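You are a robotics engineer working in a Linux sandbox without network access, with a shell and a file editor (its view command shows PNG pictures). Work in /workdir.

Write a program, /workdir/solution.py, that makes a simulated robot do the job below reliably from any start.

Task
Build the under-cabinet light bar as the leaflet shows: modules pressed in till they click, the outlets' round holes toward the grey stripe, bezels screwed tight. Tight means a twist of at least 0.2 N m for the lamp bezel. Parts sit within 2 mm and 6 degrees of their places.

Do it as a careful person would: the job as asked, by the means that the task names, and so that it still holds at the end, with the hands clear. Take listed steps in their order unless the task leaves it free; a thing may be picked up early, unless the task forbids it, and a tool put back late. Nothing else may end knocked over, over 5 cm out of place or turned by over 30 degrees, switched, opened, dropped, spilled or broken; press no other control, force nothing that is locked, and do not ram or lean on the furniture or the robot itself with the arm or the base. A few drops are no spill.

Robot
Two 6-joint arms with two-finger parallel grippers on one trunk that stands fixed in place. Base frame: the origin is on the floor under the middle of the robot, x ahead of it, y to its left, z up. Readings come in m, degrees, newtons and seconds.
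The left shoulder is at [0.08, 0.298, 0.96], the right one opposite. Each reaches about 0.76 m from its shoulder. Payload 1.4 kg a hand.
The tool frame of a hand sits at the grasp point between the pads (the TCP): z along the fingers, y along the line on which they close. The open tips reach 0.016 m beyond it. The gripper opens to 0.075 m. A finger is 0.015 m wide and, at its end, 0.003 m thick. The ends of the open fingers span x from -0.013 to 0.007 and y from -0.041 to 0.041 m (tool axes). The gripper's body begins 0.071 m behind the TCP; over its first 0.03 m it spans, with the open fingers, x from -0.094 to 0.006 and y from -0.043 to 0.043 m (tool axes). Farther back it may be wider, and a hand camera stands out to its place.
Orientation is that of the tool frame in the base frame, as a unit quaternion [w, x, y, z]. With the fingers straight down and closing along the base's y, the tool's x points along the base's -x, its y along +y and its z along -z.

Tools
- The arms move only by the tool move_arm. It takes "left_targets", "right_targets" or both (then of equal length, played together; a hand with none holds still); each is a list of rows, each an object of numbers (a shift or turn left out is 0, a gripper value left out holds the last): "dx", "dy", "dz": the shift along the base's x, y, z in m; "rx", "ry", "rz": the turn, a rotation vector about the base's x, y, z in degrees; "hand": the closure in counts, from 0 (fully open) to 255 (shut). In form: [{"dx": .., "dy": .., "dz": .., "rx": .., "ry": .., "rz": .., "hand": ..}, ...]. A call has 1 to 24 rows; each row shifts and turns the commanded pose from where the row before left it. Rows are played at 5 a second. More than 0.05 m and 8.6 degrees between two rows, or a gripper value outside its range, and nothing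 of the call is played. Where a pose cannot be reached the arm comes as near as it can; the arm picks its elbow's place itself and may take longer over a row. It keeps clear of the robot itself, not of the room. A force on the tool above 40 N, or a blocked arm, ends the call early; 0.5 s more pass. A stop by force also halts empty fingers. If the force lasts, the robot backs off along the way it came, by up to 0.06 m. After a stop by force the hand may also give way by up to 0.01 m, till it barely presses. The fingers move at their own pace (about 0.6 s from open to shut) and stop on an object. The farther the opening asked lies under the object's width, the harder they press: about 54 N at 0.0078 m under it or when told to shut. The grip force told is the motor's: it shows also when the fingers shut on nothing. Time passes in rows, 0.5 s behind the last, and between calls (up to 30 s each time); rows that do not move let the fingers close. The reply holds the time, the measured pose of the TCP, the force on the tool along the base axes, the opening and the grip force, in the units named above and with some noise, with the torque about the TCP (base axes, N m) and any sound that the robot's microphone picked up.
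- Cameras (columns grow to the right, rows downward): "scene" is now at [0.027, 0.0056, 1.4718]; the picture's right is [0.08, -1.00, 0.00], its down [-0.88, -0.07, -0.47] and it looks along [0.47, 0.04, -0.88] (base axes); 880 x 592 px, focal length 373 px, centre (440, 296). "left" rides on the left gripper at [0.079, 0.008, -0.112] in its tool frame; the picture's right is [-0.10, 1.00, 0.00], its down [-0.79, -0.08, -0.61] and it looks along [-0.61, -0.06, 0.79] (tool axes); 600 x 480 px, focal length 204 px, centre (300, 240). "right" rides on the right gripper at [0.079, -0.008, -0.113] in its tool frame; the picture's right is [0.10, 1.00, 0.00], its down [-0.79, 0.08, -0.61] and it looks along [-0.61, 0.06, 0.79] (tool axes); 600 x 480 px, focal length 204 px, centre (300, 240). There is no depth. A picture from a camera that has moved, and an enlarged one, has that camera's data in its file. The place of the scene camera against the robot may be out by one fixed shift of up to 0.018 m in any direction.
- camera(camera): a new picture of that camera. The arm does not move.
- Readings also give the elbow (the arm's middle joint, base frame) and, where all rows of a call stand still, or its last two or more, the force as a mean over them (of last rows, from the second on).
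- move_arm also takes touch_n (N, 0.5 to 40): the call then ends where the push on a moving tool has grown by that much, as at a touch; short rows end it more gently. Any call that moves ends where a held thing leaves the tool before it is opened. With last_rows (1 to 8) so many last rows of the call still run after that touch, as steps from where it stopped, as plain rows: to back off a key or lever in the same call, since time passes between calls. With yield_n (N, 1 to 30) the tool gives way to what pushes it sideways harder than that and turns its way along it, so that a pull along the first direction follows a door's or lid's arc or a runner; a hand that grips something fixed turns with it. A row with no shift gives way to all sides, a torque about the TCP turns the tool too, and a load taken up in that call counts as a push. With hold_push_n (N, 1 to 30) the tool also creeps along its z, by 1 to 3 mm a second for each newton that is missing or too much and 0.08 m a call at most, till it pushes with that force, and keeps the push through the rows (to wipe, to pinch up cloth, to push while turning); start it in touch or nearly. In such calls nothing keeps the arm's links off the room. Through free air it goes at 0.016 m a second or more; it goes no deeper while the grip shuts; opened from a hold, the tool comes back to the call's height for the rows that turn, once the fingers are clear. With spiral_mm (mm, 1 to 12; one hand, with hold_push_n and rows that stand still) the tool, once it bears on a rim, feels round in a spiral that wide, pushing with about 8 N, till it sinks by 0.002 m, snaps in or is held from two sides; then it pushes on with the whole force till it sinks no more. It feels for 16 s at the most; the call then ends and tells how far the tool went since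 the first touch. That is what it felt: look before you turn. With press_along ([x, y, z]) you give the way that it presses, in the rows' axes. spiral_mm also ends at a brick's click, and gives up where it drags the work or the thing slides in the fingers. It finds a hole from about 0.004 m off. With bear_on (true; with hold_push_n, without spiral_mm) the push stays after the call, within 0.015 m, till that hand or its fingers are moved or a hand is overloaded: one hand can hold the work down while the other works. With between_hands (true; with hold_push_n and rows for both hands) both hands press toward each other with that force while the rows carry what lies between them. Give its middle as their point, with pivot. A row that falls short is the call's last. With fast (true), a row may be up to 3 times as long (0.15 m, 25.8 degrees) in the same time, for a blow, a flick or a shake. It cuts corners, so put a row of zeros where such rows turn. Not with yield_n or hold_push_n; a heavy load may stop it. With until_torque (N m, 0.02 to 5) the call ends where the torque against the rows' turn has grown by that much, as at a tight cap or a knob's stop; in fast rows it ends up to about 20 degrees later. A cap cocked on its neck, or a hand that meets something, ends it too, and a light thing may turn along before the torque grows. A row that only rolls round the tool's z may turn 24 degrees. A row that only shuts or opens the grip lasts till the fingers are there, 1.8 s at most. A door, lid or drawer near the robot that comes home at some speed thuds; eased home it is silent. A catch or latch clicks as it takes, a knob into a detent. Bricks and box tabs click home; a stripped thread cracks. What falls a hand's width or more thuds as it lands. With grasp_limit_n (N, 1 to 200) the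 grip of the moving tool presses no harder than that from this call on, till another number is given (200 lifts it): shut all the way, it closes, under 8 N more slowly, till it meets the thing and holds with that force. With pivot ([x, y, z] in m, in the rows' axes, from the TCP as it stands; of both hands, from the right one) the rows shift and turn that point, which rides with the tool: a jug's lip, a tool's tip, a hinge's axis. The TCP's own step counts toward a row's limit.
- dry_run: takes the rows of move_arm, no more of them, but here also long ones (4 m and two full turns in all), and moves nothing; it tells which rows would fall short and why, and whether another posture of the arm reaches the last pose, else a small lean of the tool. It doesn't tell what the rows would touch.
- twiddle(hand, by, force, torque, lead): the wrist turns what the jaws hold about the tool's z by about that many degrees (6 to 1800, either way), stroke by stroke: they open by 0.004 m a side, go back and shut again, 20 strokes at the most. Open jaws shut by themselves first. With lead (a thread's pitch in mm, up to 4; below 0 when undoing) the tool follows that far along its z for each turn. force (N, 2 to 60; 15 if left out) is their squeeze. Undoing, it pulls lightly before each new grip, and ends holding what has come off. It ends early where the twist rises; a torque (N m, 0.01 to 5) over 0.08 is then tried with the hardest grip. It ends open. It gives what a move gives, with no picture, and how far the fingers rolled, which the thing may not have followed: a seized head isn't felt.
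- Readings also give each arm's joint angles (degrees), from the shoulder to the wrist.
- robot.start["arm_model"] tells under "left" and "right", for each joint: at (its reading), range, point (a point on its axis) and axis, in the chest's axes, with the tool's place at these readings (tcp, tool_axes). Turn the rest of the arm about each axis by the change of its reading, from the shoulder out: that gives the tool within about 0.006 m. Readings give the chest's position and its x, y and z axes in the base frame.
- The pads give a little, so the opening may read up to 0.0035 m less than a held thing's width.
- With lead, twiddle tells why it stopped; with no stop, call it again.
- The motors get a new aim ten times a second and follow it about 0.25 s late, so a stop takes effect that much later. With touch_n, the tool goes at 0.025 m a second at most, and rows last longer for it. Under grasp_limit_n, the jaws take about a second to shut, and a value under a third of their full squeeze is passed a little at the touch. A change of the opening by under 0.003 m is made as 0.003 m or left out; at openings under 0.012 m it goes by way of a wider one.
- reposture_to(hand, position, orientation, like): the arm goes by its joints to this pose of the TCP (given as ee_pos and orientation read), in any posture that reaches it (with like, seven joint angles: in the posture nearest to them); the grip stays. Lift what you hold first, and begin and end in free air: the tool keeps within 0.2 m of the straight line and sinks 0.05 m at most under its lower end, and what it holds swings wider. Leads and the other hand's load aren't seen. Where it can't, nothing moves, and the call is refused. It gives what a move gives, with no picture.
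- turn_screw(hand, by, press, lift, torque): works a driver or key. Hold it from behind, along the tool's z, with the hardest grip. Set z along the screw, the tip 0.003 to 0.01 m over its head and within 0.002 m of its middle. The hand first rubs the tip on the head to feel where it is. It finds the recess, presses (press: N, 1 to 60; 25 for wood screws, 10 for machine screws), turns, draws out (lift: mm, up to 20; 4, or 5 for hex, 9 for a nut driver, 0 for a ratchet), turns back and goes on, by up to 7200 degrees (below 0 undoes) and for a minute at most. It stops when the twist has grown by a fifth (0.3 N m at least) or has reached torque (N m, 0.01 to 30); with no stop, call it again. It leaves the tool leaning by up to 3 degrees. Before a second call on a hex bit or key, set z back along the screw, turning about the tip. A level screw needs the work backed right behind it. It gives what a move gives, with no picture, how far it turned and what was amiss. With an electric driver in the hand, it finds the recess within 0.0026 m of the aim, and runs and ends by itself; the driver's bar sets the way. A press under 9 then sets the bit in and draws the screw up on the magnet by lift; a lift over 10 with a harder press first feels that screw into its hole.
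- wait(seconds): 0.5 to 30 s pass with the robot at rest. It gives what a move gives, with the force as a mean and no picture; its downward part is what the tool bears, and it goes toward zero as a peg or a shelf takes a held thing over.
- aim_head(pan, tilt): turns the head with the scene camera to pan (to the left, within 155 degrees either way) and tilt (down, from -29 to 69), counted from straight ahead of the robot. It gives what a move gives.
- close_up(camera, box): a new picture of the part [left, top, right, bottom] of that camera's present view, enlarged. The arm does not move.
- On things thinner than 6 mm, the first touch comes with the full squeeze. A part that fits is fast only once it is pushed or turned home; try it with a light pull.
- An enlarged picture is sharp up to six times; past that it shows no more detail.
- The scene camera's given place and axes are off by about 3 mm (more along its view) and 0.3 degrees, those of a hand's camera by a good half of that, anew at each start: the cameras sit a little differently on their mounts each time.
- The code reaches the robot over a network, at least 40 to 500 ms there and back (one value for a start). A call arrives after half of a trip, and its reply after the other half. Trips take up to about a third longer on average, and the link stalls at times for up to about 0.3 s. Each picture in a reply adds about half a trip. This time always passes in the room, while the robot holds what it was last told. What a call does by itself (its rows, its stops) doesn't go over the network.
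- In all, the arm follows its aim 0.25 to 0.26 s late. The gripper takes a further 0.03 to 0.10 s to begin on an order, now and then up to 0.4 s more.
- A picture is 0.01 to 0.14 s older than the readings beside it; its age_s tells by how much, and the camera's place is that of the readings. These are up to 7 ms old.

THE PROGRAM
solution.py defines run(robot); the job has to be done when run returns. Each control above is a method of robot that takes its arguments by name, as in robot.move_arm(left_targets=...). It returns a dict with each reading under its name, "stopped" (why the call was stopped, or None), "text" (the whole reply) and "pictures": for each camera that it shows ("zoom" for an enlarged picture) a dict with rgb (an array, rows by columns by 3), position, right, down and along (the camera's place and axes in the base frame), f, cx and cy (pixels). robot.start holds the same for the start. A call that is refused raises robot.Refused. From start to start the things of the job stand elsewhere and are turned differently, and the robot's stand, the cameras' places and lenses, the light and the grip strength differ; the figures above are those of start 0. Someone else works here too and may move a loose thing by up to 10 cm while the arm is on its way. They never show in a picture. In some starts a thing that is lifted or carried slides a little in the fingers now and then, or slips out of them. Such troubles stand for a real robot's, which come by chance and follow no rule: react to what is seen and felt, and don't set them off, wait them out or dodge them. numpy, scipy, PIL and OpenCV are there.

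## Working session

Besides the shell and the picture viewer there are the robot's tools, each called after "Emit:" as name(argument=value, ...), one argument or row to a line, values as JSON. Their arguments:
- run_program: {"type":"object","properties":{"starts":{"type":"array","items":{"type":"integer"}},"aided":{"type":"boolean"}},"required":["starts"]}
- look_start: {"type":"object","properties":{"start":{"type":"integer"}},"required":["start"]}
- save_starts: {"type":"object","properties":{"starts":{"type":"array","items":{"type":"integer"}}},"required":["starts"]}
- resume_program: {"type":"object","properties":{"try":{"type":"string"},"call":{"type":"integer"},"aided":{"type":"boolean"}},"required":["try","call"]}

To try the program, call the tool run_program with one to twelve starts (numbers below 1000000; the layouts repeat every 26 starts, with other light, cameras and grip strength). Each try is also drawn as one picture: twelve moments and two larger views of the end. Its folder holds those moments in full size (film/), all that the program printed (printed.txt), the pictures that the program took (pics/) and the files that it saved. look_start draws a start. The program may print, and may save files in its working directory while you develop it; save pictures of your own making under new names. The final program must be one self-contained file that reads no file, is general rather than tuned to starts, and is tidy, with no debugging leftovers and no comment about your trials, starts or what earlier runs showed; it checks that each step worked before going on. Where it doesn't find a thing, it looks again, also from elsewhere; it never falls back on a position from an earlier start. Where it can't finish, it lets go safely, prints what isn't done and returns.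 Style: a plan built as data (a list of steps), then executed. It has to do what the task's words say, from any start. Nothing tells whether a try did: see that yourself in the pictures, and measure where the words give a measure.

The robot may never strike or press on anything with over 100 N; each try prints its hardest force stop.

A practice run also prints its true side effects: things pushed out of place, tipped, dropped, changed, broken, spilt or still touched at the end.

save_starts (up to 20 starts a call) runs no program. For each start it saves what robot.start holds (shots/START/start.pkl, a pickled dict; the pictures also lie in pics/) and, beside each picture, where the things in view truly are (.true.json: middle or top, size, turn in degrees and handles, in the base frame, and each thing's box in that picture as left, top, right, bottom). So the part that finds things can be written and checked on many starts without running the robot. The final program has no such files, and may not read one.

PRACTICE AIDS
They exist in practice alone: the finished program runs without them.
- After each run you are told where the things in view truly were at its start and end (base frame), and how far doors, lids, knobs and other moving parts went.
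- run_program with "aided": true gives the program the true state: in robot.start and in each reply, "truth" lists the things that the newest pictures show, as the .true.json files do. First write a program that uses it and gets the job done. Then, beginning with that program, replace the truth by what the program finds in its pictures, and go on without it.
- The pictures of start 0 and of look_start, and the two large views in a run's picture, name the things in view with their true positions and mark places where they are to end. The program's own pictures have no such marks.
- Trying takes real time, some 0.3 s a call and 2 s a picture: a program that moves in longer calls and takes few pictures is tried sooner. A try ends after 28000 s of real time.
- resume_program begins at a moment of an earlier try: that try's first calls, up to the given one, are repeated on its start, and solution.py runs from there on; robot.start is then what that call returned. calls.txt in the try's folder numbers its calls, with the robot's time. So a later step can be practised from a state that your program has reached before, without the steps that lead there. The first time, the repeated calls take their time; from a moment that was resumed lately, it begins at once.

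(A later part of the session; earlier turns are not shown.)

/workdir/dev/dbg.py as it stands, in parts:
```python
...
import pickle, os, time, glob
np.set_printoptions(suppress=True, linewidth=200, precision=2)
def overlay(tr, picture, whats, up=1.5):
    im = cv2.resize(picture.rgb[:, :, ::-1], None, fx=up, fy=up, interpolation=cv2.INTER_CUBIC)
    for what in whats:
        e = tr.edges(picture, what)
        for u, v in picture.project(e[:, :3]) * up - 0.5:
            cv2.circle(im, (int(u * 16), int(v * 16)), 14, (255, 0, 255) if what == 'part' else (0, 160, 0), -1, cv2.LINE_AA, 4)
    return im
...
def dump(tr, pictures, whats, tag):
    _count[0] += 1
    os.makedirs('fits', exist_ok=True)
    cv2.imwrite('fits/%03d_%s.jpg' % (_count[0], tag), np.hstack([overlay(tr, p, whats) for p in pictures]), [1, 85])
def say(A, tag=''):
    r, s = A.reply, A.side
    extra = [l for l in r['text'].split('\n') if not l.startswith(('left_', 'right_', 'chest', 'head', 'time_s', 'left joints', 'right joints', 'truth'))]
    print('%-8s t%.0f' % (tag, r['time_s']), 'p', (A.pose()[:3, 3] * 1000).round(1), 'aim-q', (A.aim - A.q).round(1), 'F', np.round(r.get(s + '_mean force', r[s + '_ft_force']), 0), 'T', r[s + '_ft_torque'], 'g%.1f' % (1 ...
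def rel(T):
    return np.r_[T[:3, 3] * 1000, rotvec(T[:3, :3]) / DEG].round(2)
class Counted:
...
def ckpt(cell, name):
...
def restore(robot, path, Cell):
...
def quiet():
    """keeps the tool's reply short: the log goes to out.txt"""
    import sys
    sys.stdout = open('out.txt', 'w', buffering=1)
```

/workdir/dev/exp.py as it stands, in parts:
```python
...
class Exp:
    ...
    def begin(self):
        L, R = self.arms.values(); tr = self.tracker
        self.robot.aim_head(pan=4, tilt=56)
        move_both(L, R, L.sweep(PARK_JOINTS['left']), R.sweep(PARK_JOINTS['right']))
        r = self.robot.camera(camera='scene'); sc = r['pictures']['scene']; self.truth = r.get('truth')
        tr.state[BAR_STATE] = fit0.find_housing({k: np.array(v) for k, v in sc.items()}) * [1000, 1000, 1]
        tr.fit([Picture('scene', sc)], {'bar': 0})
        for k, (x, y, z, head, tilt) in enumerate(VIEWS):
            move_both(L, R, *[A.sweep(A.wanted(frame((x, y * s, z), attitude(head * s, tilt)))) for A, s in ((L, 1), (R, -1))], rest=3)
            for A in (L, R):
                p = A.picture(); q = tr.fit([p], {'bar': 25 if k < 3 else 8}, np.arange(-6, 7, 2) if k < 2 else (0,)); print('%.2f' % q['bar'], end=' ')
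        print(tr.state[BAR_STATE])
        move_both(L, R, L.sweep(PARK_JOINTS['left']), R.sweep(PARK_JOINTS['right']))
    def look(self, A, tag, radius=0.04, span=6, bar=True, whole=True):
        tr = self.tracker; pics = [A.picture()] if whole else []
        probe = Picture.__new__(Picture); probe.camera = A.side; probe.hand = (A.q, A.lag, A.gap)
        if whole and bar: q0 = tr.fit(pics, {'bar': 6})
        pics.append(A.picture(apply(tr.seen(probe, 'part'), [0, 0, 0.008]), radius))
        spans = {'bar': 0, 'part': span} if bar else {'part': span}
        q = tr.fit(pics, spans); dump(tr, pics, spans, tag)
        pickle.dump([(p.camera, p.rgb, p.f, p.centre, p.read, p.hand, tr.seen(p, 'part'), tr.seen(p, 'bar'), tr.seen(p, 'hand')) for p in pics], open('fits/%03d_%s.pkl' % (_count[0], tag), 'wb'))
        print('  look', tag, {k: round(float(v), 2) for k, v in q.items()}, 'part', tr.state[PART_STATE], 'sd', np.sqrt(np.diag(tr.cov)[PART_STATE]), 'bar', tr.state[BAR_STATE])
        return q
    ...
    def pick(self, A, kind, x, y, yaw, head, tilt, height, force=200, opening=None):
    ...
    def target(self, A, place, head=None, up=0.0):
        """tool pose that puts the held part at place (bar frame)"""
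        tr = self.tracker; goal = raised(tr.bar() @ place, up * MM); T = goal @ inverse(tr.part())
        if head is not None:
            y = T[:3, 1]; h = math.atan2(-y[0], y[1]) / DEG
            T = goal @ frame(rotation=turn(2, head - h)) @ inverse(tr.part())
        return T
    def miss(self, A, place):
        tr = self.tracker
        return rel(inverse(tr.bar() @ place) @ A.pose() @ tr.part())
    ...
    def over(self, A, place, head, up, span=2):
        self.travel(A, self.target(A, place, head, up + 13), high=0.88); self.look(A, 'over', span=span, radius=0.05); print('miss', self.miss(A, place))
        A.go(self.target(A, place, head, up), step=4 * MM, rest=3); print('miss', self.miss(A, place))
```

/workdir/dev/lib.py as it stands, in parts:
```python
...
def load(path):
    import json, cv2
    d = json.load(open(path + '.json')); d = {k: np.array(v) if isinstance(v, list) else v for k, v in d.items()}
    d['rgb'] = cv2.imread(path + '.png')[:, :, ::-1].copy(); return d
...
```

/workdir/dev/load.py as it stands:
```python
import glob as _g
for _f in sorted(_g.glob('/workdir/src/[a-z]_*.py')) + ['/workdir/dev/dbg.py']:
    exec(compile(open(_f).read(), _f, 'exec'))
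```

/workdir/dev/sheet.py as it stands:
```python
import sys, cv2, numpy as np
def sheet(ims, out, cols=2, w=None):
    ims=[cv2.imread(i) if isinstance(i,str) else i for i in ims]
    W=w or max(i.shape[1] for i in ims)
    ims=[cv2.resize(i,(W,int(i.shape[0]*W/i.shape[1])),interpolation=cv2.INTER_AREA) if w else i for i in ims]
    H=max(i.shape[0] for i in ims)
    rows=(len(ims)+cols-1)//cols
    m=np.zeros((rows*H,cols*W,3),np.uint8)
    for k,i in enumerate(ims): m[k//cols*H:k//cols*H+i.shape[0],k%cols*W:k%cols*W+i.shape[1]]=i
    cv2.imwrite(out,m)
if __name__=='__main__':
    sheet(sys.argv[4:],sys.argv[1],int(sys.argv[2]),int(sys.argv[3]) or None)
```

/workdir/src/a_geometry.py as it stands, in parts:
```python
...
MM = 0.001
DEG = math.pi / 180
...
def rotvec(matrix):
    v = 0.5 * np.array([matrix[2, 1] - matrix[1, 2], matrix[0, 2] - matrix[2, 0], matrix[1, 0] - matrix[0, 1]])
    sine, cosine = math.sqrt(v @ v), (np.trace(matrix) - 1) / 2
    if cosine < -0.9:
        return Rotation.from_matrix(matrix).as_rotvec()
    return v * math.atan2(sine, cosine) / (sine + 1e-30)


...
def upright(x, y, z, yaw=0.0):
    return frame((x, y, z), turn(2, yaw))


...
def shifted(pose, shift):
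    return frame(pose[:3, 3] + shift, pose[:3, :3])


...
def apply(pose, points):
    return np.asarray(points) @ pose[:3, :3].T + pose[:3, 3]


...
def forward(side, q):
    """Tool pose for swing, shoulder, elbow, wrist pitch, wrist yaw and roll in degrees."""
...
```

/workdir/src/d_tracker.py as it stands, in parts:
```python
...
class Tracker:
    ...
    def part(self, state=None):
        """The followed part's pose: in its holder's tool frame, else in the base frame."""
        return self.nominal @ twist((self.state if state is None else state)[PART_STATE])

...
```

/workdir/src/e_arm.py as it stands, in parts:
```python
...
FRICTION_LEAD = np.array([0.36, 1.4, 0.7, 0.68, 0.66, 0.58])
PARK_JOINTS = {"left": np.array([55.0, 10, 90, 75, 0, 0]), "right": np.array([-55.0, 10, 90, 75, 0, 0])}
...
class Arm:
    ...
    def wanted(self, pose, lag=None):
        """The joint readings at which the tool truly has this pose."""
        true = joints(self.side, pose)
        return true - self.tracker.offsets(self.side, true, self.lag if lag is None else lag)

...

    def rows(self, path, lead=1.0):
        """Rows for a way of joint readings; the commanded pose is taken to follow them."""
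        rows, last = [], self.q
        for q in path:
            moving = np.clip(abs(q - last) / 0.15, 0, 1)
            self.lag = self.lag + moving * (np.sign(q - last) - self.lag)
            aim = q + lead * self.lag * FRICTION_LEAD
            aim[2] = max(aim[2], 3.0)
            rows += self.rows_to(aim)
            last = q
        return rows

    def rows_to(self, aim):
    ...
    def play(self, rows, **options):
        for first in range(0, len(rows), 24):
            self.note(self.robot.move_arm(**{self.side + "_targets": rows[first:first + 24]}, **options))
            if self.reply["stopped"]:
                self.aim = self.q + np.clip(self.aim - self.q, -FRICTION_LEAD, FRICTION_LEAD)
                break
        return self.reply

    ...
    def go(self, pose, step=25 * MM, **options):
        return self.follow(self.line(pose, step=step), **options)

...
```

```bash
cd /workdir
python - <<'E'
import re
s=open('/workdir/src/a_geometry.py').read()
s+='''

def jacobian(side, q, point):
    """Shift of a point of the tool (m) and the tool's turn, for a radian of each joint."""
    pose = forward(side, q)
    columns = []
    for nudge in 0.01 * np.eye(6):
        moved = forward(side, q + nudge)
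        columns.append(np.r_[apply(moved, point) - apply(pose, point), rotvec(moved[:3, :3] @ pose[:3, :3].T)])
    return np.array(columns).T / (0.01 * DEG)
'''
open('/workdir/src/a_geometry.py','w').write(s)
s=open('/workdir/src/e_arm.py').read()
s=s.replace('''PARK_JOINTS''','''STIFFNESS = np.array([80, 80, 80, 10, 10, 10]) * DEG
PARK_JOINTS''',1)
s=s.replace('''    def rows(self, path, lead=1.0):
        """Rows for a way of joint readings; the commanded pose is taken to follow them."""
        rows, last = [], self.q
        for q in path:
            moving = np.clip(abs(q - last) / 0.15, 0, 1)
            self.lag = self.lag + moving * (np.sign(q - last) - self.lag)
            aim = q + lead * self.lag * FRICTION_LEAD
''','''    def strain(self, q, point, force, torque=(0, 0, 0)):
        """How far the soft joints' aim must lie beyond them for a point of the tool to push so."""
        return jacobian(self.side, q, point).T @ np.r_[force, torque] / STIFFNESS

    def rows(self, path, strains=None):
        """Rows for a way of joint readings; the commanded pose is taken to follow them."""
        rows, last = [], self.q
        for k, q in enumerate(path):
            moving = np.clip(abs(q - last) / 0.15, 0, 1)
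            self.lag = self.lag + moving * (np.sign(q - last) - self.lag)
            aim = q + self.lag * FRICTION_LEAD + (0 if strains is None else strains[k])
''')
open('/workdir/src/e_arm.py','w').write(s)
E
cat >> dev/exp.py <<'E'
    def bear(self, A, goal, forces, rest=2):
        """goal: tool pose; forces: list of base-frame forces at the part's underside"""
        q = A.wanted(goal); p = self.tracker.part()[:3, 3]; rows = []
        for f in forces:
            rows += A.rows_to(q + A.lag * FRICTION_LEAD + A.strain(q, p, f[:3], f[3:] if len(f) > 3 else (0, 0, 0)))
        A.play(rows + [{}] * rest)
E
cat > solution.py <<'E'
exec(open('/workdir/dev/load.py').read()); exec(open('/workdir/dev/exp.py').read())
def run(robot):
    quiet()
    c = restore(robot, '/workdir/runs/010_start0/ck_cal.pkl', Exp); A = c.arms['left']; tr = c.tracker
    c.pick(A, 'usb', 0.302, -0.002, 7, 0, 20, 22.5)
    place = upright(0, -0.062, 0)
    c.over(A, place, None, 4); ckpt(c, 'usb_over')
    for off in [(0, 0), (1.2, 0), (0, 1.2), (-1.2, 0), (2.5, 0), (0, -2.5), (-2, 2)]:
        print('--- off', off)
        o = np.r_[off, 0] * MM
        A.go(shifted(c.target(A, place, None, 10), o), step=5 * MM); A.go(shifted(c.target(A, place, None, 4), o), step=3 * MM, rest=3); print('above', c.miss(A, place))
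        g = shifted(c.target(A, place, None, -2), o)
        A.go(g, step=2 * MM); print('touch', c.miss(A, place)); c.bear(A, g, [(0, 0, -2), (0, 0, -4)]); say(A, 'bear'); print('bear ', c.miss(A, place))
        c.look(A, 'bear', span=0, radius=0.05); m = c.miss(A, place); print('seen ', m)
        for amp in (1, 2, 3, 4):
            if c.miss(A, place)[2] < -1.5: break
            for a in range(0, 360, 90):
                c.bear(A, g, [(amp * math.cos(b * DEG), amp * math.sin(b * DEG), -4) for b in (a - 45, a)]); print('  amp', amp, a, c.miss(A, place), A.reply['left_ft_force'])
                if c.miss(A, place)[2] < -1.5: break
        c.bear(A, A.pose(), [(0, 0, 0)])
E
```

```text
(no output)
```

Emit:
resume_program(
  try="010_start0",
  call=22,
)

```text
start 0: the program ran to its end; ended at 128 s after 74 calls; force stops 0; side effects: lb charger is still touched; picture: runs/015_start0/film.png
truly, at the start (base frame, m): reflector middle [0.64, 0.439, 0.746], turned 83.0 degrees; frosted lens middle [0.233, -0.004, 0.746], turned -53.0 degrees; reflector middle [0.545, 0.397, 0.746], turned 177.0 degrees; frosted lens middle [0.401, 0.008, 0.746], turned 61.0 degrees; reflector middle [0.423, -0.074, 0.746], turned 30.0 degrees; frosted lens middle [0.473, -0.243, 0.746], turned -138.0 degrees; end cover middle [0.666, -0.216, 0.755], turned 18.0 degrees; end cover middle [0.319, 0.384, 0.755], turned -103.0 degrees; lamp module middle [0.428, 0.439, 0.75], turned 69.0 degrees; lamp bezel middle [0.645, 0.313, 0.759], turned -62.0 degrees; lamp module middle [0.445, 0.112, 0.75], turned 93.0 degrees; lamp bezel middle [0.359, 0.244, 0.759], turned 144.0 degrees; lamp module middle [0.641, 0.231, 0.75], turned 41.0 degrees; lamp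 bezel middle [0.645, 0.058, 0.759], turned -21.0 degrees; outlet module middle [0.569, -0.187, 0.756], turned -15.0 degrees; outlet module middle [0.433, -0.147, 0.756], turned -127.0 degrees
truly, at the end (base frame, m): reflector middle [0.64, 0.439, 0.746], turned 83.0 degrees; frosted lens middle [0.233, -0.004, 0.746], turned -53.0 degrees; frosted lens middle [0.401, 0.008, 0.746], turned 61.0 degrees; reflector middle [0.423, -0.074, 0.746], turned 30.0 degrees; frosted lens middle [0.473, -0.243, 0.746], turned -138.0 degrees; end cover middle [0.666, -0.216, 0.755], turned 18.0 degrees; lamp module middle [0.428, 0.439, 0.75], turned 69.0 degrees; lamp bezel middle [0.645, 0.313, 0.759], turned -62.0 degrees; lamp module middle [0.445, 0.112, 0.75], turned 93.0 degrees; lamp bezel middle [0.359, 0.244, 0.759], turned 144.0 degrees; lamp module middle [0.641, 0.231, 0.75], turned 41.0 degrees; lamp bezel middle [0.645, 0.058, 0.759], turned -21.0 degrees; outlet module middle [0.569, -0.187, 0.756], turned -15.0 degrees; outlet module middle [0.433, -0.147, 0.756], turned -127.0 degrees; charger module middle [0.517, 0.059, 0.789], turned 2.0 degrees; switch module middle [0.65, -0.032, 0.756], turned -97.0 degrees
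<string>:29: RuntimeWarning: invalid value encountered in sqrt
```

```bash
cd /workdir && sed 's/np.float64//g' runs/015_start0/out.txt | cut -c1-210; python dev/sheet.py /tmp/a.png 2 900 runs/015_start0/fits/00[1-6]*.jpg
```

```text
  look usb_hover {'bar': 0.83, 'part': 0.34} part [ 3.1342 -2.9199 -0.0046 -0.      0.      0.7756] sd [1.5072 1.6841 0.0994 0.     0.     0.3486] bar [525.2088 118.9748  -0.2134]
  err [-3.7153  2.4245 -3.5895]
down     t42 p [304.1  -6.7 779.5] aim-q [ 0.3  1.2  0.7 -0.5 -0.4 -0.6] F [-0. -1.  3.] T [0.04, 0.05, -0.02] g51.0
  look usb_down {'part': 0.21} part [ 2.7358 -2.0952 -0.0116 -0.      0.      0.6817] sd [1.4939 1.6731 0.099     nan 0.     0.3181] bar [524.7125 119.658   -0.1739]
  err [ 1.536  -0.2724  0.2855]
shut     t44 p [303.4  -4.2 779.5] aim-q [ 0.3  1.2  0.7 -0.5 -0.4 -0.5] F [-0. -1.  4.] T [0.08, 0.06, -0.02] g41.4
lifted   t46 p [301.7  -0.5 814.9] aim-q [ 0.2 -1.6 -0.8  0.2 -0.4 -0.5] F [-1.  0. -3.] T [-0.05, 0.0, -0.04] g41.4
  look usb_held {'part': 0.43} part [-0.5809  2.7255  0.4758 -1.5756 -1.0162 -1.618 ] sd [0.6149 0.5049 0.9099 0.3091 0.2477 0.3928] bar [524.728  119.555   -0.1781]
  look over {'bar': 0.88, 'part': 0.45} part [-0.4699  2.6768  0.5995 -1.6663 -1.1137 -1.7685] sd [0.5449 0.4801 0.8533 0.231  0.1775 0.2988] bar [525.5421 119.011   -0.2563]
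miss [ 5.22  7.41 17.86 -0.34 -0.03  1.15]
miss [ 0.22  0.25  4.45 -0.23  0.32  0.1 ]
CKPT usb_over call 36
--- off (0, 0)
above [-3.49  1.91  1.25  0.42  0.81 -0.29]
touch [-0.19 -0.71 -1.15 -0.06  0.03 -0.26]
bear     t60 p [523.9  53.1 809. ] aim-q [-0.3  0.9  1.4 -0.2 -0.6 -0.7] F [ 7. -3.  5.] T [-0.07, 0.03, -0.08] g41.4
bear  [-1.26 -0.15 -2.84  0.02  0.25 -0.13]
  look bear {'bar': 0.9, 'part': 0.4} part [-0.4979  2.7169  0.8655 -1.6455 -1.1706 -1.7556] sd [0.532  0.4744 0.836  0.2017 0.1596 0.2664] bar [525.7762 118.3529  -0.2886]
seen  [-1.3  -2.1  -1.52 -0.06 -0.07 -0.25]
--- off (1.2, 0)
above [ 1.99 -0.15  5.64 -0.18  0.14  0.12]
touch [ 2.02 -0.34 -0.28 -0.32  0.14 -0.01]
bear     t68 p [526.8  52.2 810.6] aim-q [-0.1  2.7  1.8 -0.3 -0.5  0.3] F [ 5. -3.  9.] T [-0.12, 0.02, 0.01] g41.4
bear  [ 1.61 -0.44 -1.05 -0.16  0.03 -0.22]
  look bear {'bar': 0.91, 'part': 0.4} part [-0.4588  2.7268  0.8213 -1.6734 -1.1681 -1.7753] sd [0.5261 0.4726 0.83   0.1894 0.1485 0.2494] bar [525.7746 118.3327  -0.2876]
seen  [ 1.29 -0.65 -1.45 -0.14  0.06 -0.33]
  amp 1 0 [ 2.06  0.14 -1.55 -0.15 -0.05 -0.22] [4.4, -2.5, 8.9]
--- off (0, 1.2)
above [-1.29  1.45  0.22  0.05  0.42 -0.  ]
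touch [-0.59  0.56 -1.59 -0.07  0.19  0.03]
bear     t78 p [524.1  53.6 809.1] aim-q [-0.1  0.1  1.3 -0.  -0.7 -0.4] F [ 7. -4.  4.] T [-0.07, -0.02, -0.03] g41.2
bear  [-1.19  0.98 -2.58 -0.05  0.19 -0.08]
  look bear {'bar': 0.92, 'part': 0.41} part [-0.4881  2.7213  0.8794 -1.7105 -1.1911 -1.792 ] sd [0.5235 0.4705 0.8279 0.1765 0.144  0.2361] bar [525.8055 118.2944  -0.2913]
seen  [-0.76  0.6  -1.63 -0.16  0.04 -0.07]
--- off (-1.2, 0)
above [-0.65 -0.44  4.38 -0.29 -0.    0.09]
touch [ 0.69 -1.57  2.68 -0.55 -0.42  0.18]
bear     t86 p [524.8  51.6 810.7] aim-q [-0.4  2.8  1.5  0.  -0.7  0.1] F [-2.  2.  6.] T [-0.11, 0.08, 0.0] g41.2
bear  [-0.37 -1.1  -0.92 -0.31 -0.17  0.1 ]
  look bear {'bar': 0.8, 'part': 0.44} part [-0.504   2.7006  0.8473 -1.716  -1.2078 -1.77  ] sd [0.5211 0.4691 0.8258 0.1677 0.1392 0.2259] bar [525.7433 118.4257  -0.2818]
seen  [-0.65 -0.93 -1.28 -0.29 -0.11  0.15]
  amp 1 0 [-0.15 -0.47 -0.97 -0.19 -0.13  0.28] [1.7, -1.0, 9.1]
  amp 1 90 [-0.16  0.92 -1.36 -0.08 -0.11  0.3 ] [2.7, -2.2, 8.9]
  amp 1 180 [-1.23 -1.06 -1.18 -0.18  0.    0.16] [1.9, 0.0, 7.6]
  amp 1 270 [-1.05 -1.63 -1.08 -0.27 -0.11  0.03] [-0.7, 3.6, 8.0]
  amp 2 0 [ 0.9   0.32 -0.87 -0.21 -0.24  0.39] [0.6, -0.4, 7.8]
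  amp 2 90 [ 0.7   2.67 -1.12  0.15 -0.23  0.34] [0.5, -2.2, 8.7]
  amp 2 180 [-1.73 -0.9  -1.46  0.08  0.01 -0.03] [-0.6, 2.2, 7.7]
  amp 2 270 [-1.16 -2.45 -1.   -0.27 -0.11  0.03] [-7.1, 5.2, 6.5]
  amp 3 0 [ 8.99 -3.2  -1.13 -0.76 -1.97  0.41] [-5.1, 2.3, 5.6]
  amp 3 90 [ 7.64 -0.97 -1.6  -0.43 -1.74  0.47] [0.7, -2.0, 6.1]
--- off (2.5, 0)
above [ 1.63  0.05  4.58 -0.21  0.36 -0.04]
touch [ 1.94  0.03 -0.49 -0.17  0.47 -0.12]
bear     t109 p [526.5  52.  810.4] aim-q [-0.1  2.6  2.2 -0.9 -1.   0.1] F [ 1. -1.  9.] T [-0.14, -0.02, -0.01] g41.2
bear  [ 0.88 -0.83 -1.21 -0.26  0.58 -0.25]
  look bear {'bar': 0.91, 'part': 0.42} part [-0.504   2.7067  0.8592 -1.7162 -1.2131 -1.7447] sd [0.5193 0.4683 0.8242 0.1627 0.1356 0.2191] bar [525.8524 118.272   -0.2934]
seen  [ 0.66 -0.5  -1.54 -0.22  0.62 -0.24]
--- off (0, -2.5)
above [ 0.38 -3.02  5.2  -0.09  0.16  0.04]
touch [-0.82 -2.38 -1.59 -0.11  0.27  0.11]
bear     t118 p [524.2  50.3 809. ] aim-q [-0.4  0.2  1.2 -0.1 -0.7 -0.1] F [ 6. -3.  3.] T [-0.07, 0.09, 0.0] g41.2
bear  [-1.32 -2.28 -2.59 -0.11  0.27  0.11]
  look bear {'bar': 0.89, 'part': 0.39} part [-0.4928  2.7123  0.8646 -1.7049 -1.2151 -1.7146] sd [0.5182 0.4675 0.8234 0.1592 0.1336 0.2136] bar [525.8612 118.2575  -0.2942]
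seen  [-0.58 -2.26 -1.81 -0.16  0.13  0.18]
--- off (-2, 2)
above [-2.94  5.48  2.24  0.35  0.33  0.2 ]
touch [-1.85  3.69 -0.46  0.17 -0.05 -0.01]
bear     t126 p [523.2  56.1 809.9] aim-q [-0.4  2.9  1.3 -0.2  0.6 -0.1] F [ 4. -1.  9.] T [-0.05, 0.19, 0.02] g41.2
bear  [-2.22  3.8  -1.67  0.18  0.07 -0.12]
  look bear {'bar': 0.91, 'part': 0.43} part [-0.4883  2.7089  0.8672 -1.7202 -1.2143 -1.7043] sd [0.5172 0.4666 0.8225 0.1559 0.1319 0.2079] bar [525.8721 118.2477  -0.2952]
seen  [-2.51  4.3  -2.31  0.22  0.16 -0.08]
```

View /tmp/a.png

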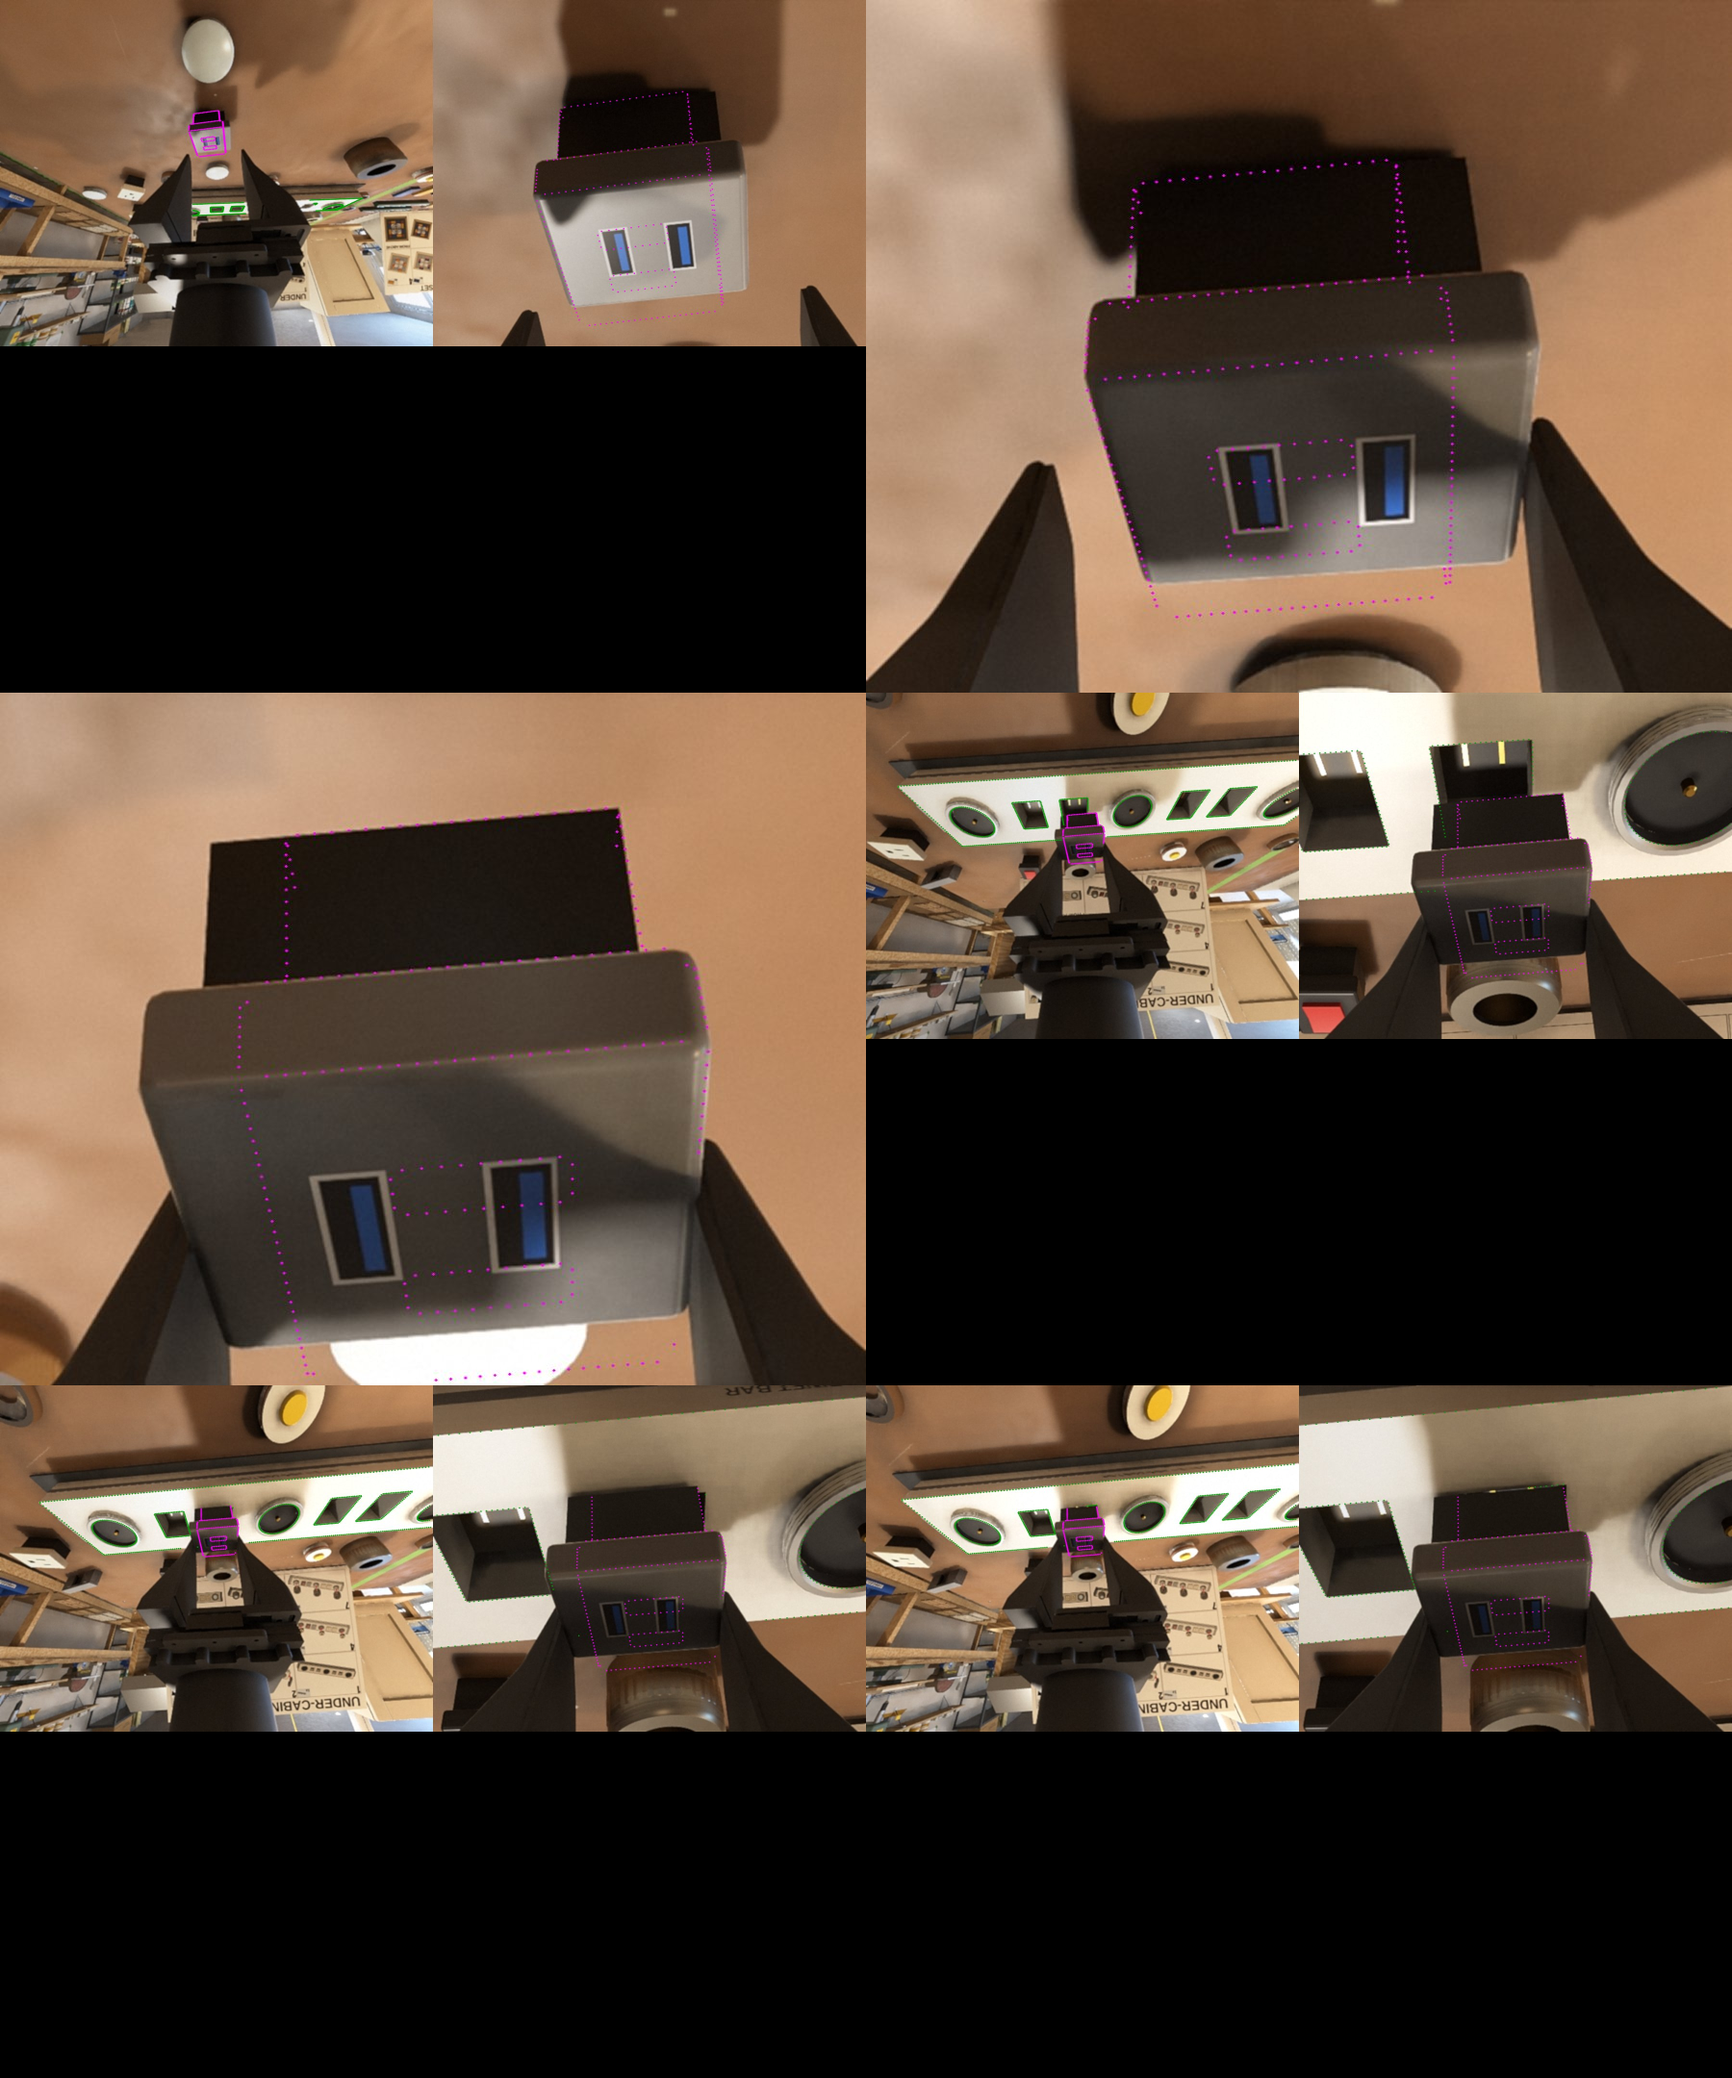

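```bash
cd /workdir && sed -i "s/0.302, -0.002, 7, 0, 20, 22.5)/0.302, -0.002, -83, -83, 20, 22.5)/" solution.py && sed -i "s/if c.miss(A, place)\[2\] < -1.5: break/if c.miss(A, place)[2] < -3.5: break/g; s/for amp in (1, 2, 3, 4)/for amp in (1, 1.5, 2)/; s/None, -2), o)/None, -3), o)/" solution.py && python - <<'E'
s=open('/workdir/dev/exp.py').read()
s=s.replace("'sd', np.sqrt(np.diag(tr.cov)[PART_STATE]), ","")
open('/workdir/dev/exp.py','w').write(s)
s=open('/workdir/dev/dbg.py').read()
s=s.replace("precision=2)","precision=1)").replace("/ DEG].round(2)","/ DEG].round(1)")
s=s.replace("np.hstack([overlay(tr, p, whats) for p in pictures])","np.hstack([overlay(tr, p, whats, 720 / p.size[1]) for p in pictures])")
open('/workdir/dev/dbg.py','w').write(s)
open('/workdir/dev/sheet.py','w').write('''import sys, cv2, numpy as np
def sheet(ims, out, h=360, W=1800):
    ims=[cv2.imread(i) if isinstance(i,str) else i for i in ims]
    ims=[cv2.resize(i,(int(i.shape[1]*h/i.shape[0]),h),interpolation=cv2.INTER_AREA) for i in ims]
    rows=[[]]
    for i in ims:
        if rows[-1] and sum(j.shape[1] for j in rows[-1])+i.shape[1]>W: rows.append([])
        rows[-1].append(i)
    rows=[np.hstack(r) for r in rows]; w=max(r.shape[1] for r in rows)
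    cv2.imwrite(out,np.vstack([np.pad(r,((0,0),(0,w-r.shape[1]),(0,0))) for r in rows]))
if __name__=='__main__':
    sheet(sys.argv[3:],sys.argv[1],int(sys.argv[2]))
''')
E
grep -n "np.set_print" dev/*.py
```

```text
dev/dbg.py:3:np.set_printoptions(suppress=True, linewidth=200, precision=1)
dev/lib.py:3:np.set_printoptions(suppress=True, linewidth=200, precision=4)
```

```bash
cd /workdir && sed -i 's/precision=4/precision=1/' dev/lib.py
```

```text
(no output)
```

Emit:
resume_program(
  try="010_start0",
  call=22,
)

```text
start 0: the program ran to its end; ended at 187 s after 112 calls; force stops 0; side effects: lb charger is still touched; picture: runs/016_start0/film.png
truly, at the start (base frame, m): reflector middle [0.64, 0.439, 0.746], turned 83.0 degrees; frosted lens middle [0.233, -0.004, 0.746], turned -53.0 degrees; reflector middle [0.545, 0.397, 0.746], turned 177.0 degrees; frosted lens middle [0.401, 0.008, 0.746], turned 61.0 degrees; reflector middle [0.423, -0.074, 0.746], turned 30.0 degrees; frosted lens middle [0.473, -0.243, 0.746], turned -138.0 degrees; end cover middle [0.666, -0.216, 0.755], turned 18.0 degrees; end cover middle [0.319, 0.384, 0.755], turned -103.0 degrees; lamp module middle [0.428, 0.439, 0.75], turned 69.0 degrees; lamp bezel middle [0.645, 0.313, 0.759], turned -62.0 degrees; lamp module middle [0.445, 0.112, 0.75], turned 93.0 degrees; lamp bezel middle [0.359, 0.244, 0.759], turned 144.0 degrees; lamp module middle [0.641, 0.231, 0.75], turned 41.0 degrees; lamp bezel middle [0.645, 0.058, 0.759], turned -21.0 degrees; outlet module middle [0.569, -0.187, 0.756], turned -15.0 degrees; outlet module middle [0.433, -0.147, 0.756], turned -127.0 degrees
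truly, at the end (base frame, m): reflector middle [0.64, 0.439, 0.746], turned 83.0 degrees; frosted lens middle [0.233, -0.004, 0.746], turned -53.0 degrees; frosted lens middle [0.401, 0.008, 0.746], turned 61.0 degrees; reflector middle [0.423, -0.074, 0.746], turned 30.0 degrees; frosted lens middle [0.473, -0.243, 0.746], turned -138.0 degrees; end cover middle [0.666, -0.216, 0.755], turned 18.0 degrees; lamp module middle [0.428, 0.439, 0.75], turned 69.0 degrees; lamp bezel middle [0.645, 0.313, 0.759], turned -62.0 degrees; lamp module middle [0.445, 0.112, 0.75], turned 93.0 degrees; lamp bezel middle [0.359, 0.244, 0.759], turned 144.0 degrees; lamp module middle [0.641, 0.231, 0.75], turned 41.0 degrees; lamp bezel middle [0.645, 0.058, 0.759], turned -21.0 degrees; outlet module middle [0.569, -0.187, 0.756], turned -15.0 degrees; outlet module middle [0.433, -0.147, 0.756], turned -127.0 degrees; charger module middle [0.52, 0.06, 0.789], turned 89.0 degrees; switch module middle [0.65, -0.032, 0.756], turned -97.0 degrees
```

```bash
cd /workdir && cat runs/016_start0/out.txt | cut -c1-210; python dev/sheet.py /tmp/a.png 360 runs/016_start0/fits/00[1-6]*.jpg
```

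```text
  look usb_hover {'bar': 0.84, 'part': 0.77} part [ 0.9 -0.3  0.   0.   0.  -0. ] bar [525.5 119.5  -0.2]
  err [-1.7 -0.5 -1.7]
down     t44 p [299.5   0.1 778.8] aim-q [ 0.1  1.2  0.9 -1.1 -0.3 -0.6] F [ 0. -1.  3.] T [0.05, -0.02, -0.02] g51.0
  look usb_down {'part': 0.67} part [ 0.9 -0.3  0.   0.   0.  -0.1] bar [525.5 119.7  -0.2]
  err [-0.9  0.5 -1. ]
shut     t45 p [300.4   1.  778.2] aim-q [ 0.2  1.2  0.8 -1.1 -0.2 -0.6] F [-1.  0.  4.] T [0.09, -0.06, -0.02] g34.0
lifted   t47 p [298.3   4.9 814.3] aim-q [ 0.1 -1.5 -0.8  0.2 -0.2 -0.6] F [-1.  0. -4.] T [-0.06, -0.01, -0.02] g34.0
  look usb_held {'part': 0.68} part [ 1.  -0.1 -0.2 -0.9 -0.5 -0.2] bar [525.5 119.7  -0.2]
  look over {'bar': 0.92, 'part': 0.69} part [ 1.1  0.  -0.2 -0.8 -0.6 -0.2] bar [525.8 119.1  -0.2]
miss [ 1.2 -0.2 21.1 -0.7 -0.3  0.4]
miss [-0.9  1.3  1.7 -0.2  0.3  0.5]
CKPT usb_over call 37
--- off (0, 0)
above [-2.   1.5  3.8  0.2  0.5  0. ]
touch [ 1.6 -0.5  0.6 -0.1 -0.2 -0. ]
bear     t62 p [520.6  56.4 797.3] aim-q [-0.3  1.8  0.9  1.5 -0.5 -0. ] F [1. 0. 2.] T [-0.01, 0.01, -0.04] g34.0
bear  [ -0.3  -0.3 -14.2   0.2   0.1   0. ]
  look bear {'bar': 0.94, 'part': 0.78} part [ 1.2  0.  -0.5 -0.8 -0.7 -0.1] bar [525.7 119.3  -0.2]
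seen  [  0.7   0.2 -14.1   0.2  -0.1   0.1]
--- off (1.2, 0)
above [-1.8  0.8  4.4  0.   0.7  0.1]
touch [ 3.  -1.4 -0.  -0.4 -0.3 -0.2]
bear     t71 p [522.9  56.1 809.8] aim-q [ 0.   3.   1.4  0.4 -0.7  0.3] F [ 3. -2.  9.] T [-0.11, -0.1, -0.02] g34.0
bear  [ 2.5 -1.1 -1.9 -0.3 -0.3 -0.3]
  look bear {'bar': 0.95, 'part': 0.79} part [ 1.3  0.  -0.5 -0.7 -0.8 -0.1] bar [525.6 119.2  -0.2]
seen  [ 2.4 -2.  -1.3 -0.3 -0.4 -0.4]
  amp 1 0 [ 2.9 -1.5 -1.4 -0.3 -0.4 -0.3] [-0.8, -1.0, 8.7]
  amp 1 90 [ 2.5 -1.2 -1.6 -0.2 -0.4 -0.4] [1.2, -3.0, 9.0]
  amp 1 180 [ 1.7 -2.5 -1.7 -0.3 -0.3 -0.4] [-1.2, 0.5, 8.4]
  amp 1 270 [ 1.3 -3.8 -1.4 -0.4 -0.3 -0.6] [-5.5, 3.7, 7.0]
  amp 1.5 0 [ 2.9 -1.3 -1.4 -0.2 -0.4 -0.4] [-2.4, 0.3, 7.7]
  amp 1.5 90 [ 2.7 -0.9 -1.5 -0.2 -0.4 -0.3] [4.0, -4.4, 9.4]
  amp 1.5 180 [ 1.  -3.3 -2.  -0.3 -0.3 -0.7] [-1.4, 1.1, 8.3]
  amp 1.5 270 [ 1.  -5.1 -1.4 -0.5 -0.3 -0.7] [-5.0, 2.5, 8.5]
  amp 2 0 [ 3.3 -1.4 -1.4 -0.2 -0.5 -0.4] [-5.6, 1.6, 6.6]
  amp 2 90 [ 2.7 -0.6 -1.9 -0.1 -0.3 -0.4] [-1.1, -1.7, 8.0]
  amp 2 180 [ 0.5 -3.  -1.7 -0.3 -0.2 -0.7] [-1.7, 1.4, 8.5]
  amp 2 270 [ 0.9 -5.3 -1.4 -0.6 -0.3 -0.8] [-0.5, -0.2, 8.6]
--- off (0, 1.2)
above [-1.3  2.3  1.1  0.2  0.7 -0.1]
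touch [ 0.7  1.4 -1.3 -0.2  0.1  0.4]
bear     t97 p [520.9  57.3 805.2] aim-q [ 0.  -0.2  1.   1.  -0.5 -0. ] F [ 6. -4.  1.] T [-0.01, 0.05, -0.06] g34.0
bear  [ 0.5  0.2 -6.6 -0.2 -0.2  0.5]
  look bear {'bar': 0.94, 'part': 0.84} part [ 1.3  0.  -0.5 -0.7 -0.9 -0. ] bar [525.6 119.3  -0.2]
seen  [ 1.4  0.3 -5.6 -0.3 -0.4  0.7]
--- off (-1.2, 0)
above [-1.5  1.   3.2 -0.1  0.2  0.2]
touch [-1.   0.1  0.3 -0.2 -0.2  0.1]
bear     t106 p [519.   57.2 810.9] aim-q [-0.3  3.   1.4 -0.1 -0.5  0.6] F [-4.  3.  7.] T [-0.13, 0.05, 0.03] g34.0
bear  [-1.5  0.2 -0.9  0.1 -0.1 -0. ]
  look bear {'bar': 0.88, 'part': 0.85} part [ 1.3  0.1 -0.6 -0.7 -0.9 -0. ] bar [525.3 119.4  -0.2]
seen  [-1.4  0.9 -1.5  0.2 -0.1 -0. ]
  amp 1 0 [-0.9  1.  -1.4  0.2 -0.2 -0.2] [-3.9, 1.9, 7.4]
  amp 1 90 [-0.9  1.8 -1.4  0.2 -0.1 -0.2] [1.1, -1.3, 8.6]
  amp 1 180 [-1.9  0.7 -1.4  0.1  0.  -0.3] [0.2, 0.7, 8.8]
  amp 1 270 [-1.6  0.2 -1.2  0.1 -0.1 -0.4] [-3.0, 3.1, 7.9]
  amp 1.5 0 [-0.1  1.6 -1.5  0.2 -0.2 -0.2] [-6.7, 3.8, 7.4]
  amp 1.5 90 [-0.2  3.2 -1.4  0.3 -0.2 -0.1] [0.4, 0.0, 8.1]
  amp 1.5 180 [-1.9  0.6 -1.7  0.2  0.  -0.4] [-1.3, 2.1, 8.5]
  amp 1.5 270 [-1.7 -0.3 -1.3  0.  -0.1 -0.4] [-1.4, 1.8, 8.5]
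  amp 2 0 [ 0.1  2.  -1.   0.2 -0.3 -0.3] [-0.3, -0.1, 7.3]
  amp 2 90 [-0.5  3.2 -1.4  0.6 -0.2 -0.3] [-0.7, 0.3, 8.3]
  amp 2 180 [-2.3  0.6 -1.5  0.4  0.  -0.6] [-0.9, 3.2, 7.1]
  amp 2 270 [-1.8 -1.  -1.3  0.  -0.1 -0.5] [-8.8, 6.8, 6.8]
--- off (2.5, 0)
above [1.2 1.2 1.4 0.1 0.5 0.2]
touch [ 2.3  0.6 -3.  -0.1  0.4  0.3]
bear     t132 p [521.5  57.  796.9] aim-q [-0.1  1.6  1.2  0.9 -0.4  0.6] F [ 1. -0.  2.] T [-0.04, 0.0, 0.03] g34.0
bear  [  0.7   0.1 -15.1   0.1   0.7   0.2]
  look bear {'bar': 0.95, 'part': 0.82} part [ 1.4  0.1 -0.7 -0.7 -0.9  0. ] bar [525.3 119.5  -0.2]
seen  [  1.1   0.4 -15.8   0.1   0.7   0.3]
--- off (0, -2.5)
above [-1.8 -2.   1.6  0.2  0.7  0. ]
touch [-1.  -3.  -1.8  0.1  0.3  0.1]
bear     t141 p [519.1  54.5 809.3] aim-q [-0.3 -0.1  2.  -0.6 -0.7 -0.1] F [ 5. -3.  3.] T [-0.04, 0.01, -0.05] g34.0
bear  [-1.4 -2.6 -2.7  0.1  0.4 -0. ]
  look bear {'bar': 0.92, 'part': 0.81} part [ 1.4  0.1 -0.7 -0.7 -0.9  0. ] bar [525.3 119.5  -0.2]
seen  [-0.8 -3.  -1.3  0.1  0.2 -0. ]
  amp 1 0 [-0.  -2.4 -1.2  0.   0.1  0.1] [2.2, -1.7, 2.6]
  amp 1 90 [-0.2 -1.7 -1.5  0.  -0.1  0.1] [1.7, -1.3, 2.5]
  amp 1 180 [-1.4 -3.2 -1.8  0.1 -0.  -0.1] [0.8, 0.7, 1.7]
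  amp 1 270 [-1.1 -4.1 -1.5 -0.2 -0.  -0. ] [2.1, -0.2, 2.3]
  amp 1.5 0 [ 5.4 -3.8 -0.6 -0.2 -1.4  0.2] [2.3, -1.3, 1.3]
  amp 1.5 90 [ 5.5 -0.  -1.5  0.6 -1.4  0.4] [1.5, -1.8, 1.5]
  amp 1.5 180 [-1.3 -0.2 -2.3  0.8 -0.2  0.1] [3.7, -0.3, 2.5]
  amp 1.5 270 [-0.6 -3.  -1.8  0.4 -0.3  0. ] [2.7, 0.5, 2.6]
  amp 2 0 [ 5.6 -0.6 -1.2  0.6 -1.5  0.4] [3.9, -2.0, 0.4]
  amp 2 90 [ 4.4  3.8 -1.8  1.5 -1.1  0.6] [1.7, -1.2, 1.9]
  amp 2 180 [-1.7  1.4 -2.5  1.4 -0.2  0.2] [1.5, 0.3, 1.0]
  amp 2 270 [-0.9 -3.5 -1.9  0.3 -0.3 -0.1] [1.6, 1.5, 2.8]
--- off (-2, 2)
above [-3.2  2.9  2.5  0.1  0.4  0.1]
touch [-1.6  2.3 -0.3 -0.2  0.1 -0.1]
bear     t167 p [517.8  59.5 810.5] aim-q [ 0.1  2.5  1.5 -0.2 -0.4  0.4] F [ 3. -1.  8.] T [-0.01, 0.14, 0.03] g34.0
bear  [-2.5  2.2 -1.4 -0.   0.1 -0.2]
  look bear {'bar': 0.93, 'part': 0.83} part [ 1.4  0.1 -0.7 -0.7 -0.9  0. ] bar [525.3 119.5  -0.2]
seen  [-3.3  1.5 -1.9 -0.   0.1 -0.3]
  amp 1 0 [-2.8  1.8 -1.9 -0.   0.1 -0.3] [-2.5, 0.8, 6.3]
  amp 1 90 [-2.9  2.4 -1.7 -0.   0.1 -0.3] [1.9, -2.3, 7.9]
  amp 1 180 [-3.6  1.  -1.9 -0.1  0.3 -0.4] [-3.5, 1.1, 7.1]
  amp 1 270 [-3.7  0.3 -2.  -0.2  0.3 -0.3] [-4.8, 3.4, 6.8]
  amp 1.5 0 [-2.6  1.8 -1.8 -0.1  0.1 -0.2] [-5.3, 1.0, 6.4]
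  amp 1.5 90 [-2.9  2.5 -1.8 -0.   0.3 -0.3] [1.2, -2.9, 8.4]
  amp 1.5 180 [-4.   0.7 -1.9 -0.1  0.3 -0.5] [1.6, 0.0, 7.9]
  amp 1.5 270 [-4.4 -1.4 -1.8 -0.4  0.3 -0.6] [-3.8, 2.4, 6.5]
  amp 2 0 [-2.1  1.9 -1.6 -0.1  0.  -0.2] [-0.7, -1.5, 7.8]
  amp 2 90 [-2.4  2.8 -1.7  0.   0.1 -0.4] [4.4, -3.8, 8.8]
  amp 2 180 [-4.7 -0.  -2.3 -0.2  0.4 -0.6] [-1.3, 1.7, 7.3]
  amp 2 270 [-4.6 -1.9 -1.6 -0.4  0.3 -0.7] [-5.6, 3.3, 6.6]
```

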